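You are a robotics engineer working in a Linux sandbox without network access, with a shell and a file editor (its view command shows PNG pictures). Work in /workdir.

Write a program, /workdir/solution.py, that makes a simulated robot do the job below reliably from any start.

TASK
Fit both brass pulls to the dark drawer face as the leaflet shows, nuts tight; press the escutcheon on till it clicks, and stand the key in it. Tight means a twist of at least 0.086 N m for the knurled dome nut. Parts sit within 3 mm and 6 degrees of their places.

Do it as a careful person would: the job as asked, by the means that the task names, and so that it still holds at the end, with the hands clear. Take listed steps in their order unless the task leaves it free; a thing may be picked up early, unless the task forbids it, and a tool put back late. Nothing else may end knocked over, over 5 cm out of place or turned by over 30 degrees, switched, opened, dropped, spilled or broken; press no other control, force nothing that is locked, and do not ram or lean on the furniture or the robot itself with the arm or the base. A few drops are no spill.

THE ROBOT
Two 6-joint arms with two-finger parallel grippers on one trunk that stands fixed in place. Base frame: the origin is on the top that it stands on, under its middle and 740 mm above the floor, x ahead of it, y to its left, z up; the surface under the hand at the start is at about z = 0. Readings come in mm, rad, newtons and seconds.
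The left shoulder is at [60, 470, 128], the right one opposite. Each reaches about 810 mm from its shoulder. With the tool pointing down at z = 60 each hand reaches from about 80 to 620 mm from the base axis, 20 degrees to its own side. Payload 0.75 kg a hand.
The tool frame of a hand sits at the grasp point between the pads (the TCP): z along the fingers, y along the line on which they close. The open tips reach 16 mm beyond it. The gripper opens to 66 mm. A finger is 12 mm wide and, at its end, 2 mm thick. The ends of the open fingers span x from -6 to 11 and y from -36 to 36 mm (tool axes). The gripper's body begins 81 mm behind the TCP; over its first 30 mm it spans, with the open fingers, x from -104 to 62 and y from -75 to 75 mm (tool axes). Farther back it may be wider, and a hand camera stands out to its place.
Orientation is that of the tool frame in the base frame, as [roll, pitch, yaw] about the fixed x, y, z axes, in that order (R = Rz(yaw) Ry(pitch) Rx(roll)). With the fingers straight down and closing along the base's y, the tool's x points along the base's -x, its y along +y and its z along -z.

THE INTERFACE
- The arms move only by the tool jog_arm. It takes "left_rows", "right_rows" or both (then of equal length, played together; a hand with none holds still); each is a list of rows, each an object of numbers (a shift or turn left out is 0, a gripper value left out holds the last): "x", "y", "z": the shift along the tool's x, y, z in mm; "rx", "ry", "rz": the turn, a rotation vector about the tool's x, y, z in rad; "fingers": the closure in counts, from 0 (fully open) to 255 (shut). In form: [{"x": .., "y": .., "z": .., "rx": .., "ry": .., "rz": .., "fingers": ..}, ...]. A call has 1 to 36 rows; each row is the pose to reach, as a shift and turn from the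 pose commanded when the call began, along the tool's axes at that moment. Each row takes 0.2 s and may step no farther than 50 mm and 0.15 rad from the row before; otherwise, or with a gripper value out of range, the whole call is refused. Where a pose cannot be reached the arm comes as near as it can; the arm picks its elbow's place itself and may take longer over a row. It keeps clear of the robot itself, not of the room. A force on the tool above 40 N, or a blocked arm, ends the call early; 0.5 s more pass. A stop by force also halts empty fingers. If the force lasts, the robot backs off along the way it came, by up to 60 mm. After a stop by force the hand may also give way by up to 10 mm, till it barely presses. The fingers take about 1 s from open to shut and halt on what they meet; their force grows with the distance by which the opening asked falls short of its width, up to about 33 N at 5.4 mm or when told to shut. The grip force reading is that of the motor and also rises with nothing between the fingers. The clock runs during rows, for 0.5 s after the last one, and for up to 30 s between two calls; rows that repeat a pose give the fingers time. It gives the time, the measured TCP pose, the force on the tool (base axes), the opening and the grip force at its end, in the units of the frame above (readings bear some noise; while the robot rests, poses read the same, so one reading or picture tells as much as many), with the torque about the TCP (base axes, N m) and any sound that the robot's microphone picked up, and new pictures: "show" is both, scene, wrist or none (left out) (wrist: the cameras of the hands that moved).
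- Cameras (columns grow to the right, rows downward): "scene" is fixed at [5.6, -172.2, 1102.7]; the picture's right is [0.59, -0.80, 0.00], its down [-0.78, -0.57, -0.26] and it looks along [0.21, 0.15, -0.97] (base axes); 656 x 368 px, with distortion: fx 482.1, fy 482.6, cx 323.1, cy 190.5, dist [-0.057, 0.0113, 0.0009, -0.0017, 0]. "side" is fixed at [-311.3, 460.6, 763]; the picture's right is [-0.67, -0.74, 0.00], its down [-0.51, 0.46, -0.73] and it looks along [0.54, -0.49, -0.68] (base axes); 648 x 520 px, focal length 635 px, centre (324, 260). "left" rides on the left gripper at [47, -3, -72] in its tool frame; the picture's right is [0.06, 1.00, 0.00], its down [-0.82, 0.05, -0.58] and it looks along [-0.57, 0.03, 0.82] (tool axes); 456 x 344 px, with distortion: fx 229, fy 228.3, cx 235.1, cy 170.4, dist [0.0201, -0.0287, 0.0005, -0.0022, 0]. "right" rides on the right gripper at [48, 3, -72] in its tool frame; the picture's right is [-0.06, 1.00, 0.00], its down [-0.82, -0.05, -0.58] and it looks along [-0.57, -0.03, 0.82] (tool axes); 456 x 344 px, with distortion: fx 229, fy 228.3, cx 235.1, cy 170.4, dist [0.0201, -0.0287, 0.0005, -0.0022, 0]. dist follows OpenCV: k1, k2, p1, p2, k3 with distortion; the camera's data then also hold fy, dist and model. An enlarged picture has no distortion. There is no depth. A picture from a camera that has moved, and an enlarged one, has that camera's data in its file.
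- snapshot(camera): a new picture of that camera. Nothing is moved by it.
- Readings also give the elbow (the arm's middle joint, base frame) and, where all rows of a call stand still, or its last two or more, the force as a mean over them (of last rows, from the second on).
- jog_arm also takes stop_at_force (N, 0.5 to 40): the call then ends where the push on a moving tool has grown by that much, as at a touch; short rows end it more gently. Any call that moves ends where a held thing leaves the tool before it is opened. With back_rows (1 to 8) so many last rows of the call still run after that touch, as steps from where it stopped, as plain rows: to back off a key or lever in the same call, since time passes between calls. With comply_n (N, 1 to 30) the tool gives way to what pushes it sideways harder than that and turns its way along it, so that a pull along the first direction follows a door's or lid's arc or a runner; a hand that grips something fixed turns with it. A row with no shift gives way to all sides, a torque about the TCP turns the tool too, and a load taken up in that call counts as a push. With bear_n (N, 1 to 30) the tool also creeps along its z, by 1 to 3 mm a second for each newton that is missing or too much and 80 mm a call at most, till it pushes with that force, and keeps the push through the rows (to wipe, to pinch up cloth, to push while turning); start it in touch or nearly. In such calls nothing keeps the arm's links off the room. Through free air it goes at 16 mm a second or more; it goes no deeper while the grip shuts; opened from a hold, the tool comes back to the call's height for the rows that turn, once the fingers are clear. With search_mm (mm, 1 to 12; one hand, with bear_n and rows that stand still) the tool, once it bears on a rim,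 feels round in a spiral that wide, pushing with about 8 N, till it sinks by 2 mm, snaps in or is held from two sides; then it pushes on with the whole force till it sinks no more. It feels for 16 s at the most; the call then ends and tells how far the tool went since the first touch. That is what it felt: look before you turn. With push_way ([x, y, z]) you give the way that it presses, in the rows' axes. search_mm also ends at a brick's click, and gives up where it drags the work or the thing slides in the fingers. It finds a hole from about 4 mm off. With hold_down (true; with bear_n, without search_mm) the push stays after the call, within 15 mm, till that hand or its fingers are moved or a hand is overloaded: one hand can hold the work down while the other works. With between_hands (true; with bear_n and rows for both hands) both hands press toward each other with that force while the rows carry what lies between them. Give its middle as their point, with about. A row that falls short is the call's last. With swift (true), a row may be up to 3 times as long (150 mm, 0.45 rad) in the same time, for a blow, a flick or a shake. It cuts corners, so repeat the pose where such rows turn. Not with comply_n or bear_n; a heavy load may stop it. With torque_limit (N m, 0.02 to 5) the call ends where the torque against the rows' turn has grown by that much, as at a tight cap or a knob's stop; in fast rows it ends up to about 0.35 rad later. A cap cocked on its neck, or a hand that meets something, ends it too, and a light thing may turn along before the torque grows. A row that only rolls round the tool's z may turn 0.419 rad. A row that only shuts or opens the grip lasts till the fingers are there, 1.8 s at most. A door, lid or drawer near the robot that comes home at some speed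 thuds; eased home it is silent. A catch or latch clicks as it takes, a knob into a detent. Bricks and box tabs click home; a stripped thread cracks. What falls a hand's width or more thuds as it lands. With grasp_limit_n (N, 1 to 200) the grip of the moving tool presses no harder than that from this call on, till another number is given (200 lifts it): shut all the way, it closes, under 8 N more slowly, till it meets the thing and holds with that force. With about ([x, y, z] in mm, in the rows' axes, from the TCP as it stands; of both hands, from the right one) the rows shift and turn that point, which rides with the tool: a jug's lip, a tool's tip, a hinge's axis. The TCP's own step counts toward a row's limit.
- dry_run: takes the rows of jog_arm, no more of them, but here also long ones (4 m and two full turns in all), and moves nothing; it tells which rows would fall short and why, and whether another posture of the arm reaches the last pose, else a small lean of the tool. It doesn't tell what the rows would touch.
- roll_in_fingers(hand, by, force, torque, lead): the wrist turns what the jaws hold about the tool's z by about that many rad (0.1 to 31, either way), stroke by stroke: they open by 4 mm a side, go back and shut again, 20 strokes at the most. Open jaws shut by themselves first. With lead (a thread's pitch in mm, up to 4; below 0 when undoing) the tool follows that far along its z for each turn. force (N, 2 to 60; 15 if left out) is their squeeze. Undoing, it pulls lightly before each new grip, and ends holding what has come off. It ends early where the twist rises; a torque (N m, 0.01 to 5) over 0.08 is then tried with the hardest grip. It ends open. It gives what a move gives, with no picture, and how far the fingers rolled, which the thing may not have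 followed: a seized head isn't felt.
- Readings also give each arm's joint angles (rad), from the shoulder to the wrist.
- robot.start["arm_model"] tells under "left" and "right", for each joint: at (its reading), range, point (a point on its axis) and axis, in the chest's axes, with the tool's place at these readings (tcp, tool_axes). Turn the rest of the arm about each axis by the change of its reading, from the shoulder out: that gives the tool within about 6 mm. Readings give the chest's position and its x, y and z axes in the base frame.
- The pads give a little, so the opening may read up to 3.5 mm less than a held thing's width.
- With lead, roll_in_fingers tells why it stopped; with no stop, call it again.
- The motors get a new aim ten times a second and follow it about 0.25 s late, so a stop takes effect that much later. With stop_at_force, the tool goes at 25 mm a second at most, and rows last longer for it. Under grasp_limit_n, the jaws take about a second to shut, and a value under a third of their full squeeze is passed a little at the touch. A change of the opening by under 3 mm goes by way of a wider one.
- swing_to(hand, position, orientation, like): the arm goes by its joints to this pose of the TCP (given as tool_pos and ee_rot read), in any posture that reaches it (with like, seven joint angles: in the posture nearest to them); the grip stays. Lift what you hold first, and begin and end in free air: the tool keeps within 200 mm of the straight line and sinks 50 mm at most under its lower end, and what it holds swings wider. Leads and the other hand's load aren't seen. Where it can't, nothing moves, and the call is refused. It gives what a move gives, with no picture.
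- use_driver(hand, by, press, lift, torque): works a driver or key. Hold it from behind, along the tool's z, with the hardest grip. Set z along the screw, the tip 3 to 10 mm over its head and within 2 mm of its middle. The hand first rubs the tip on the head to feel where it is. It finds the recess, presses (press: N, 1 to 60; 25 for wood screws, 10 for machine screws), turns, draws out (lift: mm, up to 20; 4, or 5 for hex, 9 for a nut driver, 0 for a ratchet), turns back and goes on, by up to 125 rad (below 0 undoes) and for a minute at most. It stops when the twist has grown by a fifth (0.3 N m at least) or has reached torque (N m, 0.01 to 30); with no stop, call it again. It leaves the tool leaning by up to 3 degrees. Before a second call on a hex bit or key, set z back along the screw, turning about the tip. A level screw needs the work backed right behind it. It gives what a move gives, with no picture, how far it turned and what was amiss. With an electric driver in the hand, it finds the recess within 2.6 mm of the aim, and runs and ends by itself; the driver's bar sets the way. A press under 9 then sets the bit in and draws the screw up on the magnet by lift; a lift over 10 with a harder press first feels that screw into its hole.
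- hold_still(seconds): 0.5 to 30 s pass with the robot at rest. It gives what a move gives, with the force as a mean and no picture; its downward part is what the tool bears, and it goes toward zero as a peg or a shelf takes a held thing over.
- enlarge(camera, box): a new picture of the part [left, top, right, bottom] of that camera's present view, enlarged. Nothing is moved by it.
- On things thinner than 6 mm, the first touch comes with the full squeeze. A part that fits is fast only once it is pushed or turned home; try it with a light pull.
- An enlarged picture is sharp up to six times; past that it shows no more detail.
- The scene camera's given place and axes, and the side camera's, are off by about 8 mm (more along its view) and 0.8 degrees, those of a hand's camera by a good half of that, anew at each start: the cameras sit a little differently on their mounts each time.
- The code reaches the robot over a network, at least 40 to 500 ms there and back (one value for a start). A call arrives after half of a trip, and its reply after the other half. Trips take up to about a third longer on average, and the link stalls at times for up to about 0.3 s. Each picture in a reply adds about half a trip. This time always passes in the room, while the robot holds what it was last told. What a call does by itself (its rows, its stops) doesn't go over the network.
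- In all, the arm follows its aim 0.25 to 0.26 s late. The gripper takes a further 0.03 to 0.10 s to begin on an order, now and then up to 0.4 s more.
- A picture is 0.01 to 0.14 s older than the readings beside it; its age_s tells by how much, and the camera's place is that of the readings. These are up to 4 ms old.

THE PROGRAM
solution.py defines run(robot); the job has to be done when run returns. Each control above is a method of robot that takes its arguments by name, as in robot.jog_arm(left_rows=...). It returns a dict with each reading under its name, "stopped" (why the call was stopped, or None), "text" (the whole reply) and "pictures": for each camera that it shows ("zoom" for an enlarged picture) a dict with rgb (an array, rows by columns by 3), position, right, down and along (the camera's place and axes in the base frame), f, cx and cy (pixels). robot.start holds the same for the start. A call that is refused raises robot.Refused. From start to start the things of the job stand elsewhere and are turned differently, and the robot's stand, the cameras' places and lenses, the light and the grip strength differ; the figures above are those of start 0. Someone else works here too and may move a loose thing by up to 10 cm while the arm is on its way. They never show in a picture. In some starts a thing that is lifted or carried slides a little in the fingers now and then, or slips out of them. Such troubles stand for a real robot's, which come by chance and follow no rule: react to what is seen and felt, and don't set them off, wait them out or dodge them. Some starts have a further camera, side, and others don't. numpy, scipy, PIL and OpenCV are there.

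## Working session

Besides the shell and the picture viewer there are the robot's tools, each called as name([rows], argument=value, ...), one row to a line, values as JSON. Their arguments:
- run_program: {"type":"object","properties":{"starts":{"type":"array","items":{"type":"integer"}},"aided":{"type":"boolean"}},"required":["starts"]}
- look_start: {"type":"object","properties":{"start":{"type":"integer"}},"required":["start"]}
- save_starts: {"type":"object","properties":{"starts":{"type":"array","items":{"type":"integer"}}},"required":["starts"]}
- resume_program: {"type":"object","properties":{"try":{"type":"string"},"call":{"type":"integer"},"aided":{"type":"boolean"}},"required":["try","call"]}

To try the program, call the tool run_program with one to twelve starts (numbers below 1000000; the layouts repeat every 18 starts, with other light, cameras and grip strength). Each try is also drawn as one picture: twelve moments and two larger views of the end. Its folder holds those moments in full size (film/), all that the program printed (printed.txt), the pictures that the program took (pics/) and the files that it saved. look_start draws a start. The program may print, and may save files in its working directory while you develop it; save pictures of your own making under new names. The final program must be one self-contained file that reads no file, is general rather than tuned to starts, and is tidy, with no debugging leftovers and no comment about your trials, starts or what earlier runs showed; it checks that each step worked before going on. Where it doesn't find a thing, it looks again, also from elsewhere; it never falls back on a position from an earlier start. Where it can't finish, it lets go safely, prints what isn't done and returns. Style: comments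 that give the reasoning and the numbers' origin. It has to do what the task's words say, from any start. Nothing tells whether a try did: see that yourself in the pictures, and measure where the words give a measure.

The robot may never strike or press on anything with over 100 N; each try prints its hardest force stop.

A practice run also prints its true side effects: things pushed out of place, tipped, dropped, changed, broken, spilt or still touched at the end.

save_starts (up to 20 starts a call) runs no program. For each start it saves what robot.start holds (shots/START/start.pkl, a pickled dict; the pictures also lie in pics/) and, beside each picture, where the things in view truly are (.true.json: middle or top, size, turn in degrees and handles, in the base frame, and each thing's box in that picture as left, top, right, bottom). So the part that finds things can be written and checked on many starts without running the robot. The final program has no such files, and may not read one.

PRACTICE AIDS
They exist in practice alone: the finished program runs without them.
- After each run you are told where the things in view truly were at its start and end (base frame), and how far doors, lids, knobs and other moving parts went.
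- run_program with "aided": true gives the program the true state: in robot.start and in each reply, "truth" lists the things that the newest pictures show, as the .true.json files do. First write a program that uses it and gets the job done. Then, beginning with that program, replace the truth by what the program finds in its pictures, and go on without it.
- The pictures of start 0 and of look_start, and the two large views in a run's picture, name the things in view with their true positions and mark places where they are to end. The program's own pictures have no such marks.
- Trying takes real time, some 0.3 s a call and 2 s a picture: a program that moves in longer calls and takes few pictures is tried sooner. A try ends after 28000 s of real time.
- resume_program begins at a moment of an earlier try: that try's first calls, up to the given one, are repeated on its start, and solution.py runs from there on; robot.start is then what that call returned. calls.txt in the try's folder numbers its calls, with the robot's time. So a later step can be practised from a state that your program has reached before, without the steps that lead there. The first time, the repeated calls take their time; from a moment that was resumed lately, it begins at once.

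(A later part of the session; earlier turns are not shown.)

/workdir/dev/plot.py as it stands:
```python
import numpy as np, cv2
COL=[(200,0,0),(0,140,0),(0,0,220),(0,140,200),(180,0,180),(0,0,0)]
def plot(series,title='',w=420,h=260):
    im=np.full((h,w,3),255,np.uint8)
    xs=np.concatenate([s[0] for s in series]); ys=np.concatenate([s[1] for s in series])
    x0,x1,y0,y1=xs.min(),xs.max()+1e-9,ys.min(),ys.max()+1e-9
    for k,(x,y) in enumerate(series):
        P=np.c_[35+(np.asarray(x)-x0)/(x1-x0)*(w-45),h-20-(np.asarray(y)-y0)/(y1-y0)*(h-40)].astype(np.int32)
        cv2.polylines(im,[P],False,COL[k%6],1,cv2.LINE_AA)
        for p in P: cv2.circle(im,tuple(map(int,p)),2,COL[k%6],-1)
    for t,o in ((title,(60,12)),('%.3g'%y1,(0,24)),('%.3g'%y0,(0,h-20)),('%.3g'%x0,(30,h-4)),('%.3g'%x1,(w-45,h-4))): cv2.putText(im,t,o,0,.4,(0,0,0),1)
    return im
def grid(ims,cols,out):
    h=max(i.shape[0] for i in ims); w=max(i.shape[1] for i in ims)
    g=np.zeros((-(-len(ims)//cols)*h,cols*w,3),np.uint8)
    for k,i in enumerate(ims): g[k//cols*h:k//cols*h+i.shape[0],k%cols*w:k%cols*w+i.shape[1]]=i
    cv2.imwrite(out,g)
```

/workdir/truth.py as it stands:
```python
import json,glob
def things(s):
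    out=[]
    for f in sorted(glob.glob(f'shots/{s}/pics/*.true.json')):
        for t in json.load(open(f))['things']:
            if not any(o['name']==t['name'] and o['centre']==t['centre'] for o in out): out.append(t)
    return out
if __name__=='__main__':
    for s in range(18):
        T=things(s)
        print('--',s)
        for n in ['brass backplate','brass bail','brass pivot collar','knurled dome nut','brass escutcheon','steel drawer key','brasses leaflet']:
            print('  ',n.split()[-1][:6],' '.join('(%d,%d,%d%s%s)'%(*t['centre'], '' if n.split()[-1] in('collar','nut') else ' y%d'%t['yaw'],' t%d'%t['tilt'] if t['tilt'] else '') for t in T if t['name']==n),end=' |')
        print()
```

```bash
cd /workdir; cat src/90_fitting.py
```

```text
# ---------------------------------------------------------------- fitting

KEY_DEPTH = 18.0         # of the keyhole
# Each kind's seats in the drawer face's axes, in the leaflet's order. The bail's wire
# lies on the plate, the collar's neck stands on the plate, and the nut on the collar.
SEATS = {PLATE: [(-105, 4, 0), (105, 4, 0)], BAIL: [(-105, 4, 4), (105, 4, 4)],
         COLLAR: STUDS + 2 * UP, NUT: STUDS + 14.5 * UP,
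         ESCUTCHEON: [KEYHOLE], KEY: [KEYHOLE - KEY_DEPTH * UP]}
# Where to aim next when a part stands on its stud, along the tool's x and y. The holes
# leave about a millimetre, and one picture tells the tool's x less well than its y.
NUDGES = [(0, 0), (0, 0), (1, 0), (-1, 0), (0, 1), (0, -1),
          (0, 0), (1, 1), (-1, -1), (1, -1), (-1, 1), (2, 0), (-2, 0)]
# The twist to give a nut, in N m: the task's 0.086, and twice the reading's scatter of 0.03.
TIGHT = 0.15
ROLLED_OFF = "left the tool"        # the robot's words for a stop at which the pads have lost their hold


class Fitter(Bench):
    """Carries the parts to the drawer face and fits them."""

    def __init__(self, robot):
        super().__init__(robot)
        self.seats = {}         # by kind, those that are still to be filled
        self.carried = None     # (arm, kind, the part's pose in the tool frame)
        self.taken_at = None    # the tool's pose when it last took a part
        self.begun = None       # (arm, seat, the tool's pose there) while a part may be on its seat
        self.lost = False       # whether a part has gone to some unknown place

    def has_clicked(self):
        """Whether the escutcheon is fast. It snaps as its catch takes, and pops if that lets go."""
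        return [sound for sound in self.sounds if sound in ("snap", "pop")][-1:] == ["snap"]

    # -- carrying

    def carry(self, arm, kind, held):
        self.carried = arm, kind, held
        arm.load = held(thinned(kind.shape.cloud, 40))

    def let_go(self, arm, gap):
        self.carried, arm.load = None, np.zeros((0, 3))
        arm.relax()
        arm.grip(gap)

    def rise(self, arm):
        self.room.go(arm, self.room.perch(arm, arm.tool.raised(30)))

    def hover(self, arm, tool, gap):
        self.use(arm).grip(gap)
        self.room.go(arm, self.room.perch(arm, tool.raised(35)), rest=0)
        arm.anchor()

    def descend(self, arm, tool, point, push=0.0):
        """Brings the open fingers down to a pose; gives the height at which they stop short."""
        arm.move(arm.poised(tool, point, 14), step=15, rest=3)
        arm.settle(tool, point, 14, within=1.0)
        short = arm.lower(tool, point, push)
        # Without a push, the shoulder's friction alone may hold it 2 or 3 mm up.
        return arm.lower(tool, point, 1.5) if short > 1.8 and not push else short

    def pick(self, arm, thing, tool):
        """Takes a part with the planned grip."""
        kind, hold = thing.kind, HOLDS[thing.kind]
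        planned, pose, thing.pose = tool.inverse() @ thing.pose, thing.pose, None
        failures = sum(length(other.p - tool.p) < kind.size for other in self.room.spurned)
        self.room.spurned.append(tool)      # unless it turns out well
        opening = opening_for(kind, planned)
        self.hover(arm, tool, opening)
        # A last look, in the very posture of the grip and with the hand that takes it.
        view = self.look(arm, thing.place, thing.size + 40)
        pose = refined(kind, pose, [view], [4, 4, 0.7, 0.01, 0.01, 0.05], [5, 3, 1.5, 0.8])
        if agreement(kind, pose, [view]) < 0.55:
            self.room.spurned.pop()
            raise Trouble(f"the {kind.name} is not where it was seen")
        # From above, the key's bow may have hidden the slot for its bit; from here it does not.
        if kind is KEY and oriented(KEY, pose, [view, *thing.views]) is not pose:
            thing.pose, thing.views = pose @ ABOUT_FACE, [view, *thing.views]
            self.room.spurned.pop()
            raise Trouble("the key's bit points the other way")
        # Where the part lies on the ground, the fingertips are to press on that: enough to
        # stay on it, if the hand leans and its lower finger rises in closing its 6.5 mm.
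        tool = pose @ planned.inverse()
        push = (2 + 6.5 * abs(tool.R[2, 1])) * (sunk(kind, pose, tool) > -1.5)
        short = self.descend(arm, tool, hold.point, push)
        if short > hold.spare and failures < 3:
            raise Trouble(f"the fingers land on something beside the {kind.name}")
        self.taken_at = arm.tool
        held = arm.tool.inverse() @ pose
        held.p[1] = planned.p[1]        # the pads centre it
        arm.grip(0)
        if not hold.holds(arm.gap):
            gap = arm.gap
            self.let_go(arm, opening)
            raise Trouble(f"the fingers shut to {gap} mm, which is not a {kind.name}")
        self.things.remove(thing)
        self.refurnish()
        self.carry(arm, kind, held)
        arm.move(arm.tool.raised(20), step=8, rest=0)
        self.check_grip(arm, kind)
        self.room.spurned.pop()

    def check_grip(self, arm, kind):
        if not HOLDS[kind].holds(arm.gap):
            raise Trouble(f"the {kind.name} has slipped in the fingers")

    def put(self, tool):
        """Sets the carried part down on the bench; gives it as a loose thing."""
        arm, kind, held = self.carried
        hold = HOLDS[kind]
        self.room.go(arm, tool.raised(16), rest=0)
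        self.check_grip(arm, kind)
        arm.move(tool.raised(7), step=5)
        arm.lower(tool, hold.point, 4)
        planned = tool @ held
        thing = Thing.known(kind, fallen(kind, planned).moved((arm.tool(held.p) - planned.p) * (1, 1, 0)))
        if not is_square(held):
            thing.pose = None           # it may roll or fall otherwise
        self.things.append(thing)
        self.refurnish()
        self.let_go(arm, hold.opening)
        self.rise(arm)
        return thing

    def showing(self, arm, kind, held, seat):
        """A pose near the seat at which the held part stands out from what lies below it."""
        there = seating(arm, kind, held, seat)
        if kind is KEY:     # against the bare wood in front of the escutcheon
            there = there.raised(KEY_DEPTH + 25)
            eye, middle = there(arm.mount.p), (there @ held)(KEY.middle)
            behind = eye + (middle - eye) * (eye[2] - FACE_HEIGHT) / (eye[2] - middle[2])
            return there.moved(self.face((DICE.uniform(-10, 10), -30, 0)) - behind)
        brass = np.concatenate([thinned(self.fixed_brass(), 1500)] + [thing.points[::4] for thing in self.things])
        options = []
        for shift in np.r_[[(0, 0)], ring(0, 0, 40, 8), ring(0, 0, 80, 8)]:
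            pose = self.room.perch(arm, there.moved((*shift, 35)))
            camera = pose @ arm.mount
            miss = miss_of(kind.shape, pose @ held, camera, unit((brass - camera.p) @ camera.R))
            options.append((np.sum(np.abs(miss) < 7) / 5 + length(shift) / 40 + 30 * (not arm.reaches(pose)), pose))
        return min(options, key=lambda option: option[0])[1]

    def measure_held(self, arm, kind, held, seat):
        """How the part now sits in the fingers, as its pose in the tool frame."""
        self.room.go(arm, self.showing(arm, kind, held, seat))
        self.check_grip(arm, kind)
        view = self.look(arm, (arm.tool @ held)(kind.middle), 1.3 * kind.size + 10, kind.metal)
        score, pose = in_hand(kind, arm.tool @ held, view, arm.tool.R, HOLDS[kind].tips)
        if score < 0.6:
            raise Trouble(f"the {kind.name} has shifted in the fingers")
        before, held = held, arm.tool.inverse() @ pose
        self.carry(arm, kind, held)
        if before.R[:, 1] @ held.R[:, 1] < 0 and self.room.squeeze(arm, seating(arm, kind, held, seat), 30) == np.inf:
            self.stand_key_back()
            raise Trouble("the key's bit points the other way")
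        return held

    def stand_key_back(self):
        """Returns the carried key to its block."""
        arm, _, held = self.carried
        self.room.go(arm, self.taken_at.raised(35))
        arm.settle(self.taken_at.raised(20), held.p, 4)
        arm.lower(self.taken_at, held.p)
        self.let_go(arm, HOLDS[KEY].release)
        self.begun, self.lost = None, True
        arm.move(arm.tool.raised(50))

    # -- putting on

    def thread(self, seat):
        """Starts the carried part on its studs or pins, or in its hole; gives the tool's pose when seated."""
        arm, kind, held = self.carried
        for nudge in NUDGES:
            afresh = nudge == (0, 0) or kind is KEY
            if afresh:
                held = self.measure_held(arm, kind, held, seat)
            tool = seating(arm, kind, held, seat)
            tool = tool.moved(tool.R @ (*nudge, 0) * (1, 1, 0))
            entry = tool.raised(HOLDS[kind].entry)
            if afresh:
                self.room.go(arm, arm.poised(entry, held.p, 10), rest=0)
            self.begun = arm, seat, tool
            arm.settle(entry, held.p, 4)
            self.check_grip(arm, kind)
            if self.goes_on(arm, kind, held, entry):
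                return tool
            arm.sink(arm.over(entry, held.p) - 5.5, held.p)
        raise Trouble(f"the {kind.name} does not go on")

    def goes_on(self, arm, kind, held, entry):
        """Lowers the part past its entry, and tells whether it went.

        The command goes 7 mm below the first touch. If the part stands on something,
        that makes a push of only some newtons, and the tool reads 1 to 3 mm lower."""
        arm.sink(arm.over(entry, held.p) + 7, held.p)
        if kind is NUT:
            return self.catches_thread(arm, held)
        if kind is BAIL:            # it has only 4 mm to go; the picture will tell
            return True
        if kind is ESCUTCHEON:      # fingertips that reach below it land before it does
            way = min(3.5, lowest_tip(entry, 0) - FACE_HEIGHT - 0.7)
            return self.has_clicked() or arm.over(entry, held.p) < -way
        if arm.over(entry, held.p) > -3.5:
            return False
        arm.sink(5, held.p, further=True)
        return arm.over(entry, held.p) < -7.5

    def mount(self, seat):
        """Puts the carried part on its seat and lets go of it there."""
        arm, kind, _ = self.carried
        tool, held = self.thread(seat), self.carried[2]
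        # Once the escutcheon has clicked, pushing on by its rim would only lever it off again.
        if kind is not NUT and not (kind is ESCUTCHEON and self.has_clicked()):
            # Fingertips that reach below the part land first, and it drops the rest of the way.
            tool = tool.raised(max(FACE_HEIGHT - lowest_tip(tool, 0), 0))
            self.begun = arm, seat, tool
            if HOLDS[kind].entry > 10:
                arm.move(tool.raised(3), step=5, rest=0)
            if arm.lower(tool, held.p, 6) > 4.5:
                raise Trouble(f"the {kind.name} sticks above its seat")
        self.let_go(arm, HOLDS[kind].release)

    def secure(self, kind, anew=False):
        """Makes sure of the part that was left on its seat, and makes it fast if it takes that.

        With anew, trouble has come between, and the hand first has to go back there."""
        arm, seat, tool = self.begun
        hold = HOLDS[kind]
        if anew:
            self.hover(arm, tool, hold.release)
            if kind in (COLLAR, NUT, KEY):
                self.descend(arm, tool.raised(3 * (kind is NUT)), hold.point)
        if kind is NUT:
            there = self.screws_tight(arm, seat, anew)
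        elif kind in (COLLAR, KEY):
            there = self.is_felt(arm, kind)
        else:
            there = self.is_seen(arm, kind, seat)
        self.begun, self.lost = None, not there
        if not there:
            raise Trouble(f"the {kind.name} is not on its seat")
        self.seats[kind].remove(seat)
        self.fitted.append((kind, seat))
        if kind is KEY:
            self.room.fixed = np.maximum(self.room.fixed, self.room.disc(seat.p, 16, seat(UP * KEY.size)[2]))
            self.refurnish()
        self.rise(arm)

    def is_felt(self, arm, kind):
        """Metal on metal shows no outline, so the fingers feel whether it stayed when let go."""
        arm.grip(0)
        gap = arm.gap
        self.let_go(arm, HOLDS[kind].release)
        return HOLDS[kind].holds(gap)

    def is_seen(self, arm, kind, seat):
        """Whether a flat part shows on its seat, to within 2.5 mm and 5 degrees."""
        self.rise(arm)
        arm.grip(WIDEST)
        view = self.look(arm, seat(kind.middle), kind.size + 30)
        pose = refined(kind, seat, [view], [3, 3, 0.1, 0.005, 0.005, 0.1], [4, 2, 1])
        return (agreement(kind, pose, [view]) > 0.55 and length(pose.p - seat.p) < 2.5
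                and abs(wrap(pose.yaw - seat.yaw)) < np.radians(5))

    def press_home(self):
        """Presses the escutcheon with both fingertips till it clicks.

        17 mm apart, they come down between its pins and to either side of the key."""
        point = HOLDS[ESCUTCHEON].point
        tools = [placed(hand_axes(self.face.yaw + yaw, 0), point, self.face(KEYHOLE + 1.6 * UP))
                 for yaw in (-np.pi / 2, np.pi / 2)]
        arm, tool = min(product(self.arms, tools), key=lambda way: self.room.squeeze(*way, 40))
        self.hover(arm, tool, 17)
        self.descend(arm, tool, point)
        # The arm gives about 1 mm to the newton, so these are some 8 to 22 N.
        for depth in (8, 16, 22):
            if not self.has_clicked():
                arm.sink(depth, point, further=True)
        arm.relax()
        self.rise(arm)

    # -- the nuts

    def catches_thread(self, arm, held):
        """Gives the nut on its stud one stroke, and tries it with a light pull."""
        arm.roll(NUT_SWING - arm.q[5])
        height = arm.tool(held.p)[2]
        arm.sink(-6, held.p)
        if arm.tool(held.p)[2] - height < 2.5:
            return True
        arm.sink(-8, held.p)
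        arm.roll(-NUT_SWING - arm.q[5])
        return False

    def screws_tight(self, arm, seat, warily):
        """Runs a nut down its stud and tightens it; tells whether it was there to the end.

        It sinks 4.5 mm in six turns. With the fingertips 3 mm above its seat, they have
        the knurl all the way and clear the collar. The strokes are quick till the twist
        first rises. A quick stroke ends late and swings back, so it is no proof: the nut
        is tight once it has withstood two slow strokes running, each with a fresh grip."""
        hold = HOLDS[NUT]
        heading = angle_about(UP, X_AXIS, seat.p - arm.shoulder)
        tool = placed(hand_axes(heading + NUT_SWING, 0), hold.point, seat.p + 3 * UP)
        withstood = 0
        for stroke in range(18):
            # Fingers that are off the nut's middle would brush it in turning back.
            astray = length((arm.tool(hold.point) - tool(hold.point))[:2]) > 3
            arm.sink(-15 if astray else -3, hold.point)
            arm.roll(-NUT_SWING - arm.q[5])
            arm.frictions.append(abs(arm.twist))
            if astray:
                arm.anchor()
                self.descend(arm, tool, hold.point)
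            arm.settle(tool, hold.point, 0.3, within=0.6 if warily else 1.0)
            arm.grip(0)
            there = hold.holds(arm.gap)
            if there and (warily or stroke > 7):
                withstood = withstood + 1 if self.withstands(arm) else 0
            elif there:
                warily = arm.roll(NUT_SWING - arm.q[5], 0.3, may_stop=("torque", ROLLED_OFF), torque_limit=0.08)
            self.let_go(arm, hold.release)
            if withstood == 2 or not there:
                return there
        raise Missing("a nut does not come tight")

    def withstands(self, arm):
        """Turns the nut on in small steps, for one stroke at most; tells whether it is tight.

        Past its seat the twist grows by 0.33 N m a radian. The pads hold 0.005 N m for each
        newton of their 21 to 33, so a weak grip gives way short of TIGHT, though beyond what
        the task asks: it slips at a steady twist, or rolls off round the nut."""
        twists = [0.0] * 4
        while arm.aim[5] < NUT_SWING - 0.2:
            if arm.roll(0.2, 0.1, may_stop=(ROLLED_OFF,)):
                return max(twists[-3:]) > 0.05
            twists.append(arm.twist - np.median(arm.frictions))
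            if twists[-1] > TIGHT or np.mean(twists[-4:]) > 0.08:
                return True
        return False

    # -- the whole job

    def prepare(self):
        self.learn()
        self.seats = {kind: [self.face.moved(self.face.R @ at) for at in places] for kind, places in SEATS.items()}

    def advance(self, kind):
        """Takes one such part a step on: to its seat, or else to a better place on the bench."""
        if self.begun:
            return self.secure(kind, anew=True)
        if self.lost:
            self.survey()
            self.lost = False
        seat = self.seats[kind][0] if self.carried else self.fetch(kind)
        if seat:
            self.mount(seat)
            self.secure(kind)

    def ways(self, thing, grips):
        return [(cost, arm, tool) for cost, arm, tool in ways_to_take(self.room, self.arms, thing, grips)
                if arm.is_allowed(tool)]

    def fetch(self, kind):
        """Takes up a part and gives the seat that it is for; or only moves it, and gives None."""
        wanted = self.find(kind)
        # One that reaches over it would be thrown off, so that goes first.
        thing = next((other for other in self.things if other.pose and other.overhangs(wanted)), wanted)
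        ways, seats = self.ways(thing, square_grips), self.seats[thing.kind]
        plan = thing.kind is kind and direct_plan(self.room, thing, ways, seats)
        if plan:
            _, arm, tool, seat = plan
            self.pick(arm, thing, tool)
            return seat
        ways = ways or self.ways(thing, tipped_grips)
        if not ways or kind is KEY:     # which would not stand on the bench
            self.room.spurned, thing.pose = [], None
            raise Trouble(f"there is no way to take the {thing.kind.name}")
        choices = [(cost, arm, tool.inverse() @ thing.pose) for cost, arm, tool in ways]
        arm, index, place = resting_plan(self.room, self.arms, thing.kind, choices, seats)
        self.pick(arm, thing, ways[index][2])
        self.put(place).next = True
        return None

    def free_hands(self):
        """After trouble: brings both hands into free air, and sets down what is carried.

        The key stays in the hand, since it would not stand on the bench."""
        if self.carried:
            arm, kind, held = self.carried
            hold = HOLDS[kind]
            threaded = (kind is NUT and self.begun and arm.q[5] > 1 - NUT_SWING
                        and arm.over(self.begun[2], held.p) < hold.entry)
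            if threaded or not hold.holds(arm.gap):
                self.lost = not self.begun
                self.let_go(arm, hold.release)
            else:
                self.begun = None
        for arm in self.arms:
            if self.room.margins(arm, arm.q)[0] < 15:
                self.rise(arm)
            arm.anchor()
        if self.carried and self.carried[1] is not KEY:
            arm, kind, held = self.carried
            self.put(resting_plan(self.room, self.arms, kind, [(0, arm, held)], self.seats[kind])[2]).pose = None

    def persist(self, step, done, rounds):
        """Repeats a step till it is done, freeing the hands after each trouble."""
        troubled = False
        for _ in range(rounds):
            try:
                if troubled:
                    self.free_hands()
                troubled = False
                step()
            except Missing:
                raise
            except Trouble as trouble:
                print(f"Trying again, as {trouble}.")
                troubled = True
            if done():
                return
        raise Missing("the same step has failed too often")

    def work(self):
        self.persist(self.prepare, lambda: self.seats, 3)
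        for kind, seats in self.seats.items():
            self.persist(partial(self.advance, kind), lambda: not seats, 14 + 8 * len(seats))
            if kind in (ESCUTCHEON, KEY) and not self.has_clicked():
                self.persist(self.press_home, self.has_clicked, 4)

    def withdraw(self):
        """Leaves both hands empty and clear of the work. A key still held goes back in its block."""
        self.free_hands()
        if self.carried:
            self.stand_key_back()
        for arm in self.arms:
            self.park(arm)


def run(robot):
    fitter = Fitter(robot)
    for stage in (fitter.work, fitter.withdraw):
        try:
            stage()
        except Trouble as trouble:
            print(f"Giving up, as {trouble}.")
    for kind, places in SEATS.items():
        left = len(fitter.seats.get(kind, places))
        if left:
            print(f"Not done: {kind.name}, {left} of {len(places)}.")
    if not fitter.has_clicked():
        print("Not done: the escutcheon has not clicked.")
```

```bash
cd /workdir; cat src/65_finding.py src/70_plans.py
```

```text
# ---------------------------------------------------------------- finding parts

class Thing:
    """Something loose: at first only a patch of metal, after a close look a known part."""

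    def __init__(self, metal, points):
        self.metal, self.points = metal, thinned(points, 200)
        centre, radius = cv2.minEnclosingCircle(np.float32(points[:, :2]))
        self.place, self.size = np.r_[centre, points[:, 2].mean()], 2 * radius
        # The room that it takes. The key stands in a block 30 mm square.
        self.radius = max(radius + 4, 22 * (metal == "steel"))
        self.height = 72.0 if metal == "steel" else self.place[2] + (6 if self.size < 28 else 20)
        self.kind, self.pose, self.views = None, None, []
        self.next = False       # whether it is already on its way

    @classmethod
    def known(cls, kind, pose, views=()):
        thing = cls(kind.metal, pose(kind.shine(pose.R[2]).cloud))
        thing.kind, thing.pose, thing.views = kind, pose, list(views)
        thing.height = pose(kind.shape.cloud)[:, 2].max() + 2
        return thing

    def may_be(self, kind):
        """A patch may show only a piece of a part, be smeared by parallax, or be two parts."""
        if self.kind or self.metal != kind.metal:
            return self.kind is kind
        return kind is KEY or 0.45 * kind.size < self.size < 2 * kind.size + 8

    def gaps(self, other):
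        """How far each of the other's points is from it, as seen from above."""
        return np.linalg.norm(other.points[:, None, :2] - self.points[:, :2], axis=2).min(1)

    def covers(self, other):
        """Whether most of the other lies within a centimetre of it, as parallax may put it."""
        return self.metal == other.metal and np.median(self.gaps(other)) < 10

    def overhangs(self, other):
        return self.kind in FLAT and self.place[2] > other.place[2] + 4 and self.gaps(other).min() < 3


def metal_patches(view):
    """(metal, the height at which it is likely to lie, pixels) in a wide picture."""
    for patch in patches(closed(view.faint_brass & ~view.hidden, 3), 25):
        yield "brass", 10.0, patch
    # Steel is grey like paper and stains, but the key alone stands over brown wood.
    for patch in patches(view.steel & ~view.hidden, 25):
        around = thinned(patch, 100)[:, None] + ring(0, 0, 5, 8)
        brown, plain = view.sample(view.brown, around)
        beside = plain & ~view.sample(view.grey, around)[0]
        if len(patch) < 1000 and beside.any() and brown[beside].mean() > 0.8:
            yield "steel", 55.0, patch


def sightings(views, room):
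    """The loose things in the survey's pictures, each from its best picture."""
    found = []
    for view in views:
        border = grown(view.hidden, 3)
        border[:3] = border[-3:] = border[:, :3] = border[:, -3:] = True
        for metal, height, patch in metal_patches(view):
            if room.at(room.board, view.ground([patch.mean(0)], FACE_HEIGHT))[0]:
                height += FACE_HEIGHT - 4
            thing = Thing(metal, view.ground(patch, height))
            steepness = -unit(thing.place - view.camera.p)[2]
            if (steepness > 0.55 and 8 < thing.size < 230 and room.at(room.open, thing.place)
                    and room.in_sight(view.camera.p, thing.place, room.fixed)):
                found.append((steepness - border[patch[:, 1], patch[:, 0]].any(), thing))
    things = []
    for _, thing in sorted(found, key=lambda item: -item[0]):
        if not any(other.covers(thing) for other in things):
            things.append(thing)
    return things


def rough_poses(kind, views, patch):
    """The likeliest poses of such a part in a patch, for each way up that it may lie.

    The pictures are laid on level planes, where they coincide at the part's own
    height, and its silhouettes are slid over them."""
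    cell, silhouettes = kind.silhouettes
    place, slack = patch.place, int(max(25, (patch.size - kind.size) / 2 + 12) / cell)
    steps = np.arange(-slack - len(silhouettes[0]) // 2, slack + len(silhouettes[0]) // 2 + 1) * cell
    plane = np.stack(np.meshgrid(steps + place[0], steps + place[1], [0.0], indexing="ij"), -1)[:, :, 0]
    best = [(-1.0, None)] * len(silhouettes)
    for height in np.arange(max(place[2] - 15, 2), place[2] + 18, 4):
        shown = [view.sample(view.mask(kind.metal), view.pixels(plane + UP * height)) for view in views]
        seen = sum(plain for _, plain in shown)
        laid = np.float32(sum((metal - 0.5) * plain for metal, plain in shown) / np.maximum(seen, 1))
        for n, (axes, silhouette) in enumerate(zip(kind.attitudes, silhouettes)):
            _, match, _, (column, row) = cv2.minMaxLoc(cv2.matchTemplate(laid, silhouette, cv2.TM_CCORR))
            if match > best[n][0]:
                middle = np.r_[place[:2] + (np.array([row, column]) - slack) * cell, height]
                best[n] = match, Pose(axes, middle - axes @ middle_of(kind.shine(axes[2])))
    best.sort(key=lambda item: -item[0])
    poses = [pose for match, pose in best if match > max(0.6 * best[0][0], 0.2)]
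    return sum(([pose for pose in poses if abs(pose.tilt - tilt) < 0.1][:3]
                for tilt in {round(pose.tilt, 2) for pose in poses}), [])


def floors_under(kind, pose, views, face):
    """The heights that a small part may rest at, by the colour round it."""
    if np.all(np.abs(face.inverse()(pose.p)[:2]) < FACE_HALF) and pose.p[2] > 25:
        return [FACE_HEIGHT]
    around = pose(kind.middle) + np.c_[ring(0, 0, kind.size / 2 + 3), np.full(24, -6)]
    shown = [view.sample(view.brown, view.pixels(around)) for view in views]
    brown = np.concatenate([value[plain] for value, plain in shown] + [[0.5]]).mean()
    return [0.0] * bool(brown < 0.75) + [TRAY_HEIGHT, REST_HEIGHT] * bool(brown > 0.25)


def identify(kinds, views, patch, face):
    """(score, kind, pose) for the part in a patch; the score is that of agreement()."""
    def rated(kind, pose):
        if not kind.round:
            lean = 0.06 if kind is KEY else 0.2
            pose = refined(kind, pose, views, [4, 4, 4, lean, lean, 0.2], [5, 3, 2, 1, 0.7])
            return agreement(kind, pose, views), kind, pose
        # Round parts lie square, but may have any heading.
        pose = refined(kind, pose, views, [3, 3, 3, 0.02, 0.02, 0.3], [3, 1.5, 0.8])
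        # From above, a collar on its head differs only in being 5 mm lower.
        afloat = np.abs(kind.lowest(pose) - np.array(floors_under(kind, pose, views, face))).min()
        doubt = 0.05 * max(afloat - 1.5, 0) + 0.08 * (0.3 < pose.tilt < 1.2)     # leaning is rare
        return agreement(kind, pose, views) - doubt, kind, pose

    found = [rated(kind, pose) for kind in kinds for pose in rough_poses(kind, views, patch)]
    score, kind, pose = max(found, key=lambda item: item[0], default=(0.0, None, None))
    if kind in FLAT and score < 0.85:
        # One that leans on a tray's edge is too far from level for the fit to get there.
        middle = pose(kind.middle)
        leaning = [turn(np.r_[way, 0]) @ turn(UP * pose.yaw) for way in ring(0, 0, 0.4, 6)]
        found += [rated(kind, Pose(axes, middle - axes @ kind.middle)) for axes in leaning]
    return max(found, key=lambda item: item[0], default=(0.0, None, None))


def shows_lugs(pose, views):
    """Whether a plate lies face up. Along its length the light changes abruptly at the
    lugs, by about a fifth; on the plain back it changes by under a twentieth."""
    patch = np.moveaxis(np.mgrid[-3.5:4:0.5, -2:2.5:0.5, 0:1], 0, -1)
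    shown = [view.sample(view.light, view.pixels(pose(patch + lug))) for view, lug in product(views, LUGS)]
    changes = [np.abs(light[4:] - 2 * light[2:-2] + light[:-4]).mean() / light.mean()
               for light, plain in shown if plain.all()]
    return not changes or np.median(changes) > 0.08


def shows_keyway(pose, views):
    """How well the dark hole in the block's top suits a key that stands so.

    The key leans in it, so the hole may be 3 mm from where the bow puts it."""
    x, y = np.mgrid[-10:10.1:0.5, -16:16.1:0.5]
    pattern = np.float32(np.clip(-KEYWAY(x, y), -0.5, 0.5) * (KEYWAY(x, y) < 2.5))[6:-6, 6:-6]
    darkness = np.zeros(x.shape, np.float32)
    for view in views:
        pixels = view.pixels(pose(np.stack([x, y, np.full(x.shape, 17.0)], -1)))
        light, plain = view.sample(view.light, pixels)
        plain &= miss_of(KEY.shining[0], pose, view.camera, view.local_rays(pixels)).reshape(x.shape) > 1
        darkness += plain * np.clip(3 - 4 * light / np.median(light), -1, 1)
    return cv2.matchTemplate(darkness, pattern, cv2.TM_CCORR).max()


def oriented(kind, pose, views):
    """Settles what the outline leaves open: a plate's face, and the side of the key's bit."""
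    if kind is KEY:
        return max(pose, pose @ ABOUT_FACE, key=lambda either: shows_keyway(either, views))
    return pose @ OVER if kind is PLATE and not shows_lugs(pose, views) else pose


def in_hand(kind, pose, view, axes, pivot):
    """(score, pose) of a held part that is about at that pose; axes are the tool's.

    The pads fix it across their faces, but it may slide and turn between them."""
    if kind is not KEY:
        turning = [0.01, 0.03, 0.001] if kind.round else [0.02, 0.04, 0.05]
        pose = refined(kind, pose, [view], [2.5, 1, 1.5] + turning, [4, 2, 1, 0.7], axes, pivot)
        return agreement(kind, pose, [view]), pose
    # Held by two points of its bow, the key swings easily and may have gone far.
    # Its bit is now in plain view, which has the last word on which side that is.
    fits = []
    for swing, either in product((-0.24, -0.12, 0, 0.12, 0.24), (pose, pose @ ABOUT_FACE)):
        R = turn(axes[:, 1] * swing) @ either.R
        fit = Pose(R, pose(pivot) - R @ pivot)
        for reaches in ([5, 3, 2], [2, 1, 0.7]):
            fit = refined(WHOLE_KEY, fit, [view], [2, 0.7, 1.5, 0.06, 0.1, 0.08], reaches, axes, pivot)
        fits.append((agreement(WHOLE_KEY, fit, [view]), fit))
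    return max(fits, key=lambda item: item[0])


# ---------------------------------------------------------------- choosing grips

class Hold:
    """How a kind of part is held, and how it goes to its seat. All in mm.

    tips: where the middle of the fingertips goes, in the part's axes. The pads close
    along the part's y, and on flat parts reach a little below the underside.
    across: that point's x in the tool frame; the pads' middle is at 3.2, but a nut
    has to sit on the wrist's axis.
    opening, release: the gaps for taking it and for letting go.
    shut: the range of gaps that read with it held, which is its width less the pads' give.
    entry: how far above its seat it first meets the studs, lugs, pins or keyhole.
    spare: how much higher the tips may stop and still have a firm hold.
    others: further grips for a flat part whose usual one is barred, as (x, y, heading)."""

    def __init__(self, tips, across, opening, release, shut, entry, spare, others=()):
        self.tips, self.point = np.array(tips, float), np.array([across, 0, TIPS])
        self.opening, self.release, self.shut, self.entry = opening, release, shut, entry
        self.spare, self.others = spare, others

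    def holds(self, gap):
        return self.shut[0] < gap < self.shut[1]


HOLDS = {PLATE: Hold((0, 2, -2), 3.2, 64, 60, (23, 53), 21, 2.6,
                     [(-21.5, 2.3, 0), (21.5, 2.3, 0), (-43, 1.4, 0), (43, 1.4, 0)]),
         BAIL: Hold((0, -38, -3.3), 3.2, 21, 18, (1, 9.5), 4, 3.2,
                    [(-17.5, -38, 0), (17.5, -38, 0), (-31, -24.5, np.pi / 2), (31, -24.5, np.pi / 2)]),
         COLLAR: Hold((0, 0, 5), 2.2, 34, 28, (9.5, 18.5), 19, 4),
         NUT: Hold((0, 0, 0.7), 0.0, 32, 24, (11, 15), 6.5, 4),
         ESCUTCHEON: Hold((0, 1.4, -1.2), 3.2, 58, 52, (34, 50), 5.5, 2, [(0, 0, np.pi / 2)]),
         KEY: Hold((0, 0, BOW_MIDDLE), 3.2, 44, 40, (21, 28), 19.6, 5)}

# The hand tips this far about its closing line before its body comes near the bench.
TILTS = (-0.62, -0.55, -0.45, -0.25, 0.0, 0.25, 0.5, 0.62, 0.7, 0.77)
# With a plate that hangs from it by one end, the hand is high enough to tip much farther.
OVERTURNING = (1.35, 1.5)
# Where the round parts' widest band is, and how far from upright parts still fall upright:
# collar and nut would tip over at 27 and 51 degrees, going by their base and centre of mass.
WAIST = {COLLAR: 8.9, NUT: 5.0}
RIGHTS_ITSELF = {COLLAR: 0.26, NUT: 0.45, PLATE: 1.2, BAIL: 0.5, ESCUTCHEON: 0.5}
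NUT_SWING = 2.7         # the wrist rolls this far to either side of its middle


def placed(axes, point, place):
    """The pose with these axes that has its point at the place."""
    return Pose(axes, place - axes @ point)


def lowest_tip(tool, gap):
    return tool(finger_points(gap, [0]))[:, 2].min()


def between_pads(kind, held):
    """y and z of what lies between the pads, of a part that has this pose in the tool frame."""
    x, y, z = held(kind.shape.cloud).T
    between = (np.abs(x - 3.2) < 6) & (np.abs(y) < HOLDS[kind].opening / 2)
    return y[between], z[between]


def opening_for(kind, held):
    """The gap for taking a part so. A plate is narrower toward its ends."""
    needed = 2 * np.abs(between_pads(kind, held)[0]).max(initial=0) + 13
    return min(HOLDS[kind].opening, needed if kind is PLATE else np.inf)


def bite(kind, held):
    """How far both pads reach down past the places where they meet the part."""
    y, z = between_pads(kind, held)
    return TIPS - max(z[y > y.max() - 0.3].min(), z[y < y.min() + 0.3].min()) if len(y) else 0.0


def sunk(kind, pose, tool):
    """How far the open fingertips would be in the bench, tray or drawer face under a part."""
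    lowest = kind.lowest(pose)
    floor = max(height for height in (0, TRAY_HEIGHT, FACE_HEIGHT) if height < max(lowest, 0) + 3)
    return (lowest if lowest < floor + 3 else floor) - lowest_tip(tool, opening_for(kind, tool.inverse() @ pose))


def square_grips(kind, pose):
    """The (cost, tool pose) of every hold in which a part that lies so can be fitted."""
    hold = HOLDS[kind]
    if kind is KEY:
        # Across the bow, with the tips 6 mm past its middle, so that the camera has the
        # key's whole outline. Tipping the hand adds to the reach.
        return [(4 * abs(tilt), placed(pose.R @ hand_axes(yaw, tilt), hold.point - 6 * UP, pose(hold.tips)))
                for yaw in (0, np.pi) for tilt in (0, -0.2, -0.35, -0.45, -0.55, -0.65)]
    if not kind.round:
        return [(0, placed(pose.R @ hand_axes(yaw, 0), hold.point, pose(hold.tips)))
                for yaw in (0, np.pi) if pose.tilt < 1]
    return [(0, placed(hand_axes(yaw, 0), hold.point, pose(hold.tips))) for yaw in AROUND if pose.tilt < 0.2]


def tipped_grips(kind, pose):
    """The same for holds that only serve to move a part on the bench.

    The hand tips about its closing line: to lean away from the mast or the leaflet,
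    or to turn over a part that is not upright. Where there is no room for that, the
    fingers take the part at another place or heading, or the hand leans a little
    along its closing line."""
    hold = HOLDS[kind]
    if kind is KEY:
        return []
    if not kind.round:
        found, pose = [], pose @ OVER if pose.tilt > 2 else pose
        tips = [(tilt, 0) for tilt in TILTS[:7]] + [(0, lean) for lean in (-0.2, -0.13, 0.13, 0.2)]
        # A part that leans is taken with the hand more level than it, so that the upper
        # finger is sure to reach it. A sheet's lower edge is then squeezed toward the
        # fingertip, so for sheets it is by 3 degrees only.
        shares = [0] if pose.tilt < 0.12 else [0, 0.5, 1] if kind is BAIL else [0.05 / pose.tilt]
        for (x, y, heading), yaw, (tilt, lean), share in product(
                [(*hold.tips[:2], 0), *hold.others], (0, np.pi), tips, shares):
            axes = (turn(share * turn_of(aligning(pose.R[:, 2], UP))) @ pose.R
                    @ hand_axes(yaw + heading, tilt) @ turn(X_AXIS * lean))
            tool = placed(axes, (3.2 + 3 * np.sign(tilt), 0, TIPS), pose((x, y, hold.tips[2])))
            found.append((3 * abs(tilt) + (6 + 60 * pose.tilt) * abs(lean) + (x / 25) ** 2 + 0.3 * share,
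                          tool.raised(-abs(axes[:, 1] @ pose.R[:, 2]) * hold.shut[1] / 2)))
        return found
    heading = angle_about(UP, X_AXIS, pose.R[:, 2])
    if 0.2 < pose.tilt < 2.9:
        turns = [(0, heading + yaw, tilt) for yaw in (0, np.pi) for tilt in TILTS]
        turns += [(5, heading + yaw, 0) for yaw in np.radians([-135, -90, -45, 45, 90, 135])]
    else:
        turns = [(0, yaw, tilt) for yaw in AROUND for tilt in TILTS]
    found = []
    for cost, yaw, tilt in turns:
        tool = placed(hand_axes(yaw, tilt), (3.2, 0, TIPS - 4), pose(UP * WAIST[kind]))
        found.append((cost + 3 * abs(tilt), tool.raised(max(kind.lowest(pose) + 1 - lowest_tip(tool, 0), 0))))
    return found


def is_square(held):
    """Whether a part's top faces the palm, going by its pose in the tool frame."""
    return angle_between(held.R[:, 2], -UP) < 0.2


def clutter(thing, tool):
    """How unlike the ground round the part it looks where the fingertips would land."""
    landing = tool(finger_points(HOLDS[thing.kind].opening, [0]))
    around = thing.place + np.c_[ring(0, 0, thing.radius), np.zeros(24)]
    costs = [0.0]
    for view in thing.views:
        (usual, _), (found, plain) = (view.sample(view.hues, view.pixels(p)) for p in (around, landing))
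        costs += list(np.abs(found - np.median(usual, axis=0)).sum(1)[plain])
    return 6 * float(np.mean(costs))


def ways_to_take(room, arms, thing, grips):
    """The (cost, arm, tool pose) of those grips that an arm can get."""
    kind, hold, ways = thing.kind, HOLDS[thing.kind], []
    for cost, tool in grips(kind, thing.pose):
        if kind is not KEY:             # which would be in its own way
            tool = tool.raised(max(sunk(kind, thing.pose, tool), 0))
            cost += room.finger_squeeze(tool, (hold.opening, hold.shut[0])) + clutter(thing, tool)
        if kind in FLAT:
            depth = bite(kind, tool.inverse() @ thing.pose)
            cost += np.inf if depth < 0.8 else 4 * max(1.6 - depth, 0)
        if cost < np.inf and not room.spurns(tool):
            ways += [(cost + room.squeeze(arm, tool, 20), arm, tool) for arm in arms]
    return [way for way in ways if way[0] < np.inf]


def seating(arm, kind, held, seat):
    """The tool's pose that has the part, held so in the tool frame, on its seat."""
    if not kind.round:
        return seat @ held.inverse()
    heading = angle_about(UP, X_AXIS, seat.p - arm.shoulder)
    return placed(hand_axes(heading + NUT_SWING * (kind is NUT), 0), held.p, seat.p)


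def direct_plan(room, thing, ways, seats):
    """The best (cost, arm, tool pose, seat) that takes a part straight to a seat, or None."""
    kind, plans = thing.kind, []
    for (cost, arm, tool), seat in product(ways, seats):
        there = seating(arm, kind, tool.inverse() @ thing.pose, seat)
        cost += room.squeeze(arm, there, HOLDS[kind].entry + 10) + length(seat.p - thing.place) / 50
        plans.append((cost, arm, tool, seat))
    return min((plan for plan in plans if plan[0] < np.inf), key=lambda plan: plan[0], default=None)


def fallen(kind, pose):
    """How a part comes to lie when let go on the bench, or None if that is uncertain."""
    tilt = 0.0 if pose.tilt < RIGHTS_ITSELF[kind] else np.pi / 2 if kind.round else np.pi
    if tilt and abs(pose.tilt - tilt) > 0.26:
        return None
    axis = pose.R[:, 2]
    wanted = unit(axis * (1, 1, 0)) * np.sin(tilt) + UP * np.cos(tilt)
    points = pose(kind.shape.cloud)
    edge = points[points[:, 2].argmin()]        # that it tips about
    lying = placed(aligning(axis, wanted) @ pose.R, pose.inverse()(edge), edge)
    return lying.raised(-kind.lowest(lying))


def setting_tilts(kind):
    return TILTS + OVERTURNING * (kind is PLATE)


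def moves_left(room, arms, thing, seats):
    """About how many more times a part has to be set down before it can be fitted."""
    if thing.pose.tilt < 0.2:
        ways = ways_to_take(room, arms, thing, square_grips)
        plan = direct_plan(room, thing, ways, seats)
        # Nearer the line between the arms, the other one is likelier to take over.
        return plan[0] / 20 if plan else 1 + abs(thing.place[1]) / 1000 + 0.5 * (not ways)
    righting = [cost for cost, _, tool in ways_to_take(room, arms, thing, tipped_grips)
                for tilt in (TILTS[0], setting_tilts(thing.kind)[-1])
                if angle_between(hand_axes(0, tilt) @ tool.R.T @ thing.pose.R[:, 2], UP) < RIGHTS_ITSELF[thing.kind]]
    return 2 + min(righting, default=20) / 20


def resting_plan(room, arms, kind, choices, seats):
    """The best (arm, choice's index, tool pose) for setting a part down on the bare bench.

    choices lists (cost, arm, the part's pose in the tool frame). This serves to pass a
    part to the other arm and to right one that lies on its side or its head. Places and
    turns are drawn at random, more of the places from where both arms reach."""
    roomy = np.min([np.hypot(room.x - arm.shoulder[0], room.y - arm.shoulder[1]) for arm in arms], axis=0) > 230
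    spots = room.cells[roomy & (room.space > 20) & (room.x > 90) & (room.x < 560) & (np.abs(room.y) < 480)]
    odds = np.where((np.abs(spots[:, 1]) < 100) & (spots[:, 0] < 400), 8.0, 1.0)
    groups = {}         # by how the part comes to lie
    for (index, (cost, arm, held)), tilt in product(enumerate(choices), setting_tilts(kind)):
        pose = Pose(hand_axes(0, tilt)) @ held
        lying = fallen(kind, pose)
        if lying and not (tilt and is_square(held)):
            cost += 6 * abs(lying.tilt - pose.tilt) + abs(tilt)
            groups.setdefault(round(lying.tilt), []).append((cost, index, tilt))
    cloud = thinned(kind.shape.cloud, 80)
    fingers = finger_points(HOLDS[kind].opening, (0, 12))
    for steps, group in sorted(groups.items()) if len(spots) else []:
        drawn, plans = [], []
        for spot in DICE.choice(spots, 4000, p=odds / odds.sum()):
            cost, index, tilt = group[DICE.integers(len(group))]
            _, arm, held = choices[index]
            tool = placed(hand_axes(DICE.uniform(-np.pi, np.pi), tilt), held(kind.middle), spot)
            points = tool(np.r_[held(cloud), fingers])
            tool, free = tool.raised(-points[:, 2].min()), room.at(room.space, points).min()
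            if free > 8 and arm.reaches(tool) and room.at(room.space, fallen(kind, tool @ held)(cloud)).min() > 8:
                drawn.append((cost + 25 / min(free, 35), index, tool))
        for cost, index, tool in sorted(drawn, key=lambda item: item[0] + abs(item[2].p[1]) / 100):
            _, arm, held = choices[index]
            cost += room.squeeze(arm, tool, 20)
            if cost < np.inf:
                left = moves_left(room, arms, Thing.known(kind, fallen(kind, tool @ held)), seats)
                plans.append((left + cost / 20, arm, index, tool))
                if len(plans) >= 250 or sum(plan[0] < steps + 0.9 for plan in plans) >= 20:
                    break
        if plans:
            return min(plans, key=lambda plan: plan[0])[1:]
    raise Trouble(f"there is no way to take the {kind.name} and set it down")
```

```bash
cd /workdir/dev; cat lib.py | head -80; timeout 500 python t27.py 0 1 2>&1 | tail -20
```

```text
import os,sys,glob,pickle,warnings; sys.path.insert(0,'/workdir/dev')
for _f in sorted(glob.glob('/workdir/src/*.py')): exec(compile(open(_f).read(),_f,'exec'))
from plot import plot,grid
np.set_printoptions(precision=2,suppress=True,linewidth=170)
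def show(v,pts=(),lines=(),txt='',k=1):
    im=np.clip(v.rgb,0,255).astype(np.uint8)[:,:,::-1].copy()
    im[v.hidden]=im[v.hidden]//2+np.uint8([40,0,0])
    if k!=1: im=cv2.resize(im,None,fx=k,fy=k,interpolation=cv2.INTER_CUBIC)
    C=[(0,255,0),(255,0,255),(255,255,0),(0,0,255)]
    for n,P in enumerate(pts):
        for p in np.asarray(P).reshape(-1,2): cv2.circle(im,tuple(np.int32((p*k+(k-1)/2)*16).tolist()),10,C[n%4],-1,cv2.LINE_AA,4)
    for P in lines: cv2.polylines(im,[np.int32((np.asarray(P)*k+(k-1)/2)*16)],False,(0,0,255),1,cv2.LINE_AA,4)
    cv2.putText(im,txt,(3,14),0,.45,(0,255,0),1); return im
def stream(f):
    out=[]
    with open(f,'rb') as h:
        while True:
            try: out.append(pickle.load(h))
            except EOFError: return out
def unpack(r):
    r=dict(r)
    if r.get('pictures'): r['pictures']={k:dict(p,rgb=cv2.imdecode(p['rgb'],1)) for k,p in r['pictures'].items()}
    return r
class Fake:
    def __init__(s,start): s.start=start
def shot(n): return pickle.load(open('/workdir/shots/%d/start.pkl'%n,'rb'))
def load_views(run,CAMQ=True):
    R=stream('/workdir/runs/%s/rec.pkl'%run); D=stream('/workdir/runs/%s/data.pkl'%run); st=unpack(R[0][2])
    arms=[Arm(Fake(st),h,[]) for h in('left','right')]; out={a:[] for a in arms}
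    for d in D:
        if d['tag']=='view':
            a=arms[d['arm']=='right']; p=list(unpack(R[d['n']][2])['pictures'].values())[0]
            if CAMQ:
                M=Pose(turn((-.4902,-.4612,1.4594) if a.side>0 else (-.4696,-.4979,1.5742)),(47.47,-a.side*2.85,-71.7))
                d['q']=backward((Pose(orthonormal(np.c_[p['right'],p['down'],p['along']]),p['position'])@M.inverse()).moved(-a.shoulder))
            v=View(p,a.tool_at(d['q'])@a.mount,d['q']); v.what=d['what']; a.hide_fingers(v,66); out[a].append(v)
    return arms,out
def calibrated(s):
    arms,V=load_views('008_start%d'%s); A,R,p=pickle.load(open('/workdir/v/cal%d.pkl'%s,'rb'))
    for a,(o,r,mR,mp) in zip(arms,A):
        a.offsets,a.rise,a.mount=o,r,Pose(mR,mp)
        for v in V[a]: v.camera=a.tool_at(v.joints)@a.mount; a.hide_fingers(v,66)
    return arms,V,Pose(R,p)
class Run:
    """A recorded try: its views with the cameras they had, and the calibrated state."""
    def __init__(s,name):
        s.name=name; s.R=sum((stream(f) for f in sorted(glob.glob('/workdir/runs/%s/rec*.pkl'%name))),[]); s.D=stream('/workdir/runs/%s/data.pkl'%name)
        s.start=unpack(s.R[0][2]); s.n=int(name.split('start')[1]); s.V={d['n']:d for d in s.D if d['tag']=='view'}
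        st=[d for d in s.D if d['tag']=='state']
        if st:
            st=st[0]
            if os.path.exists('/workdir/v/st_%s.pkl'%name): st=pickle.load(open('/workdir/v/st_%s.pkl'%name,'rb'))
            s.face=Pose(*st['face']); s.learned_at=st['n']
            if 'left' not in (s.start.get('pictures') or {}): s.start=unpack(stream(sorted(glob.glob('/workdir/runs/*_start%d/rec.pkl'%s.n))[0])[0][2]) if s.n>19 else shot(s.n)
            s.arms=[Arm(Fake(s.start),h,[]) for h in('left','right')]
            for a,(o,r,R,p,b,bias,l,g) in zip(s.arms,st['arms']): a.offsets,a.base,a.mount,a.balance=o,(Pose(*r) if isinstance(r,tuple) else Pose(p=a.shoulder+UP*r)),Pose(R,p),b
    def view(s,n):
        d=s.V[n]; a=s.arms[d['arm']=='right']; p=list(unpack(s.R[n][2])['pictures'].values())[0]
        v=View(p,a.tool_at(d['q'])@a.mount,d['q'],a.balance); a.hide_fingers(v,d['gap']); v.arm=a; v.n=n; return v
    def tagged(s,tag): return [d for d in s.D if d['tag']==tag]
LOOKS=['014_start16']+['015_start%d'%s for s in (2,3,4,9,12,13,15)]
NAMES={'brass backplate':PLATE,'brass bail':BAIL,'brass pivot collar':COLLAR,'knurled dome nut':NUT,'brass escutcheon':ESCUTCHEON,'steel drawer key':KEY}
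    th=b.find(kind); ways=ways_to_take(b.room,b.arms,th,square_grips); plan=direct_plan(b.room,th,ways,b.seats[kind])
  File "/workdir/src/80_job.py", line 200, in find
    self.survey()
    ~~~~~~~~~~~^^
  File "/workdir/src/80_job.py", line 129, in survey
    self.take_stock([view for arm in self.arms for view in self.sweep(arm, shift)])
                                                           ~~~~~~~~~~^^^^^^^^^^^^
  File "/workdir/src/80_job.py", line 44, in sweep
    self.use(arm).grip(WIDEST)
    ~~~~~~~~~~~~~~~~~~^^^^^^^^
  File "/workdir/src/50_arm.py", line 353, in grip
    self.send([self.aim] * 2, fingers=int(counts))
    ~~~~~~~~~^^^^^^^^^^^^^^^^^^^^^^^^^^^^^^^^^^^^^
  File "/workdir/src/50_arm.py", line 183, in send
    self.jog(rows, aims[len(rows) - 1])
    ~~~~~~~~^^^^^^^^^^^^^^^^^^^^^^^^^^^
  File "/workdir/src/50_arm.py", line 162, in jog
    self.read(self.ask(self.robot.jog_arm, **{self.name + "_rows": rows}, **options))
                       ^^^^^^^^^^^^^^^^^^
AttributeError: 'Fake' object has no attribute 'jog_arm'
```

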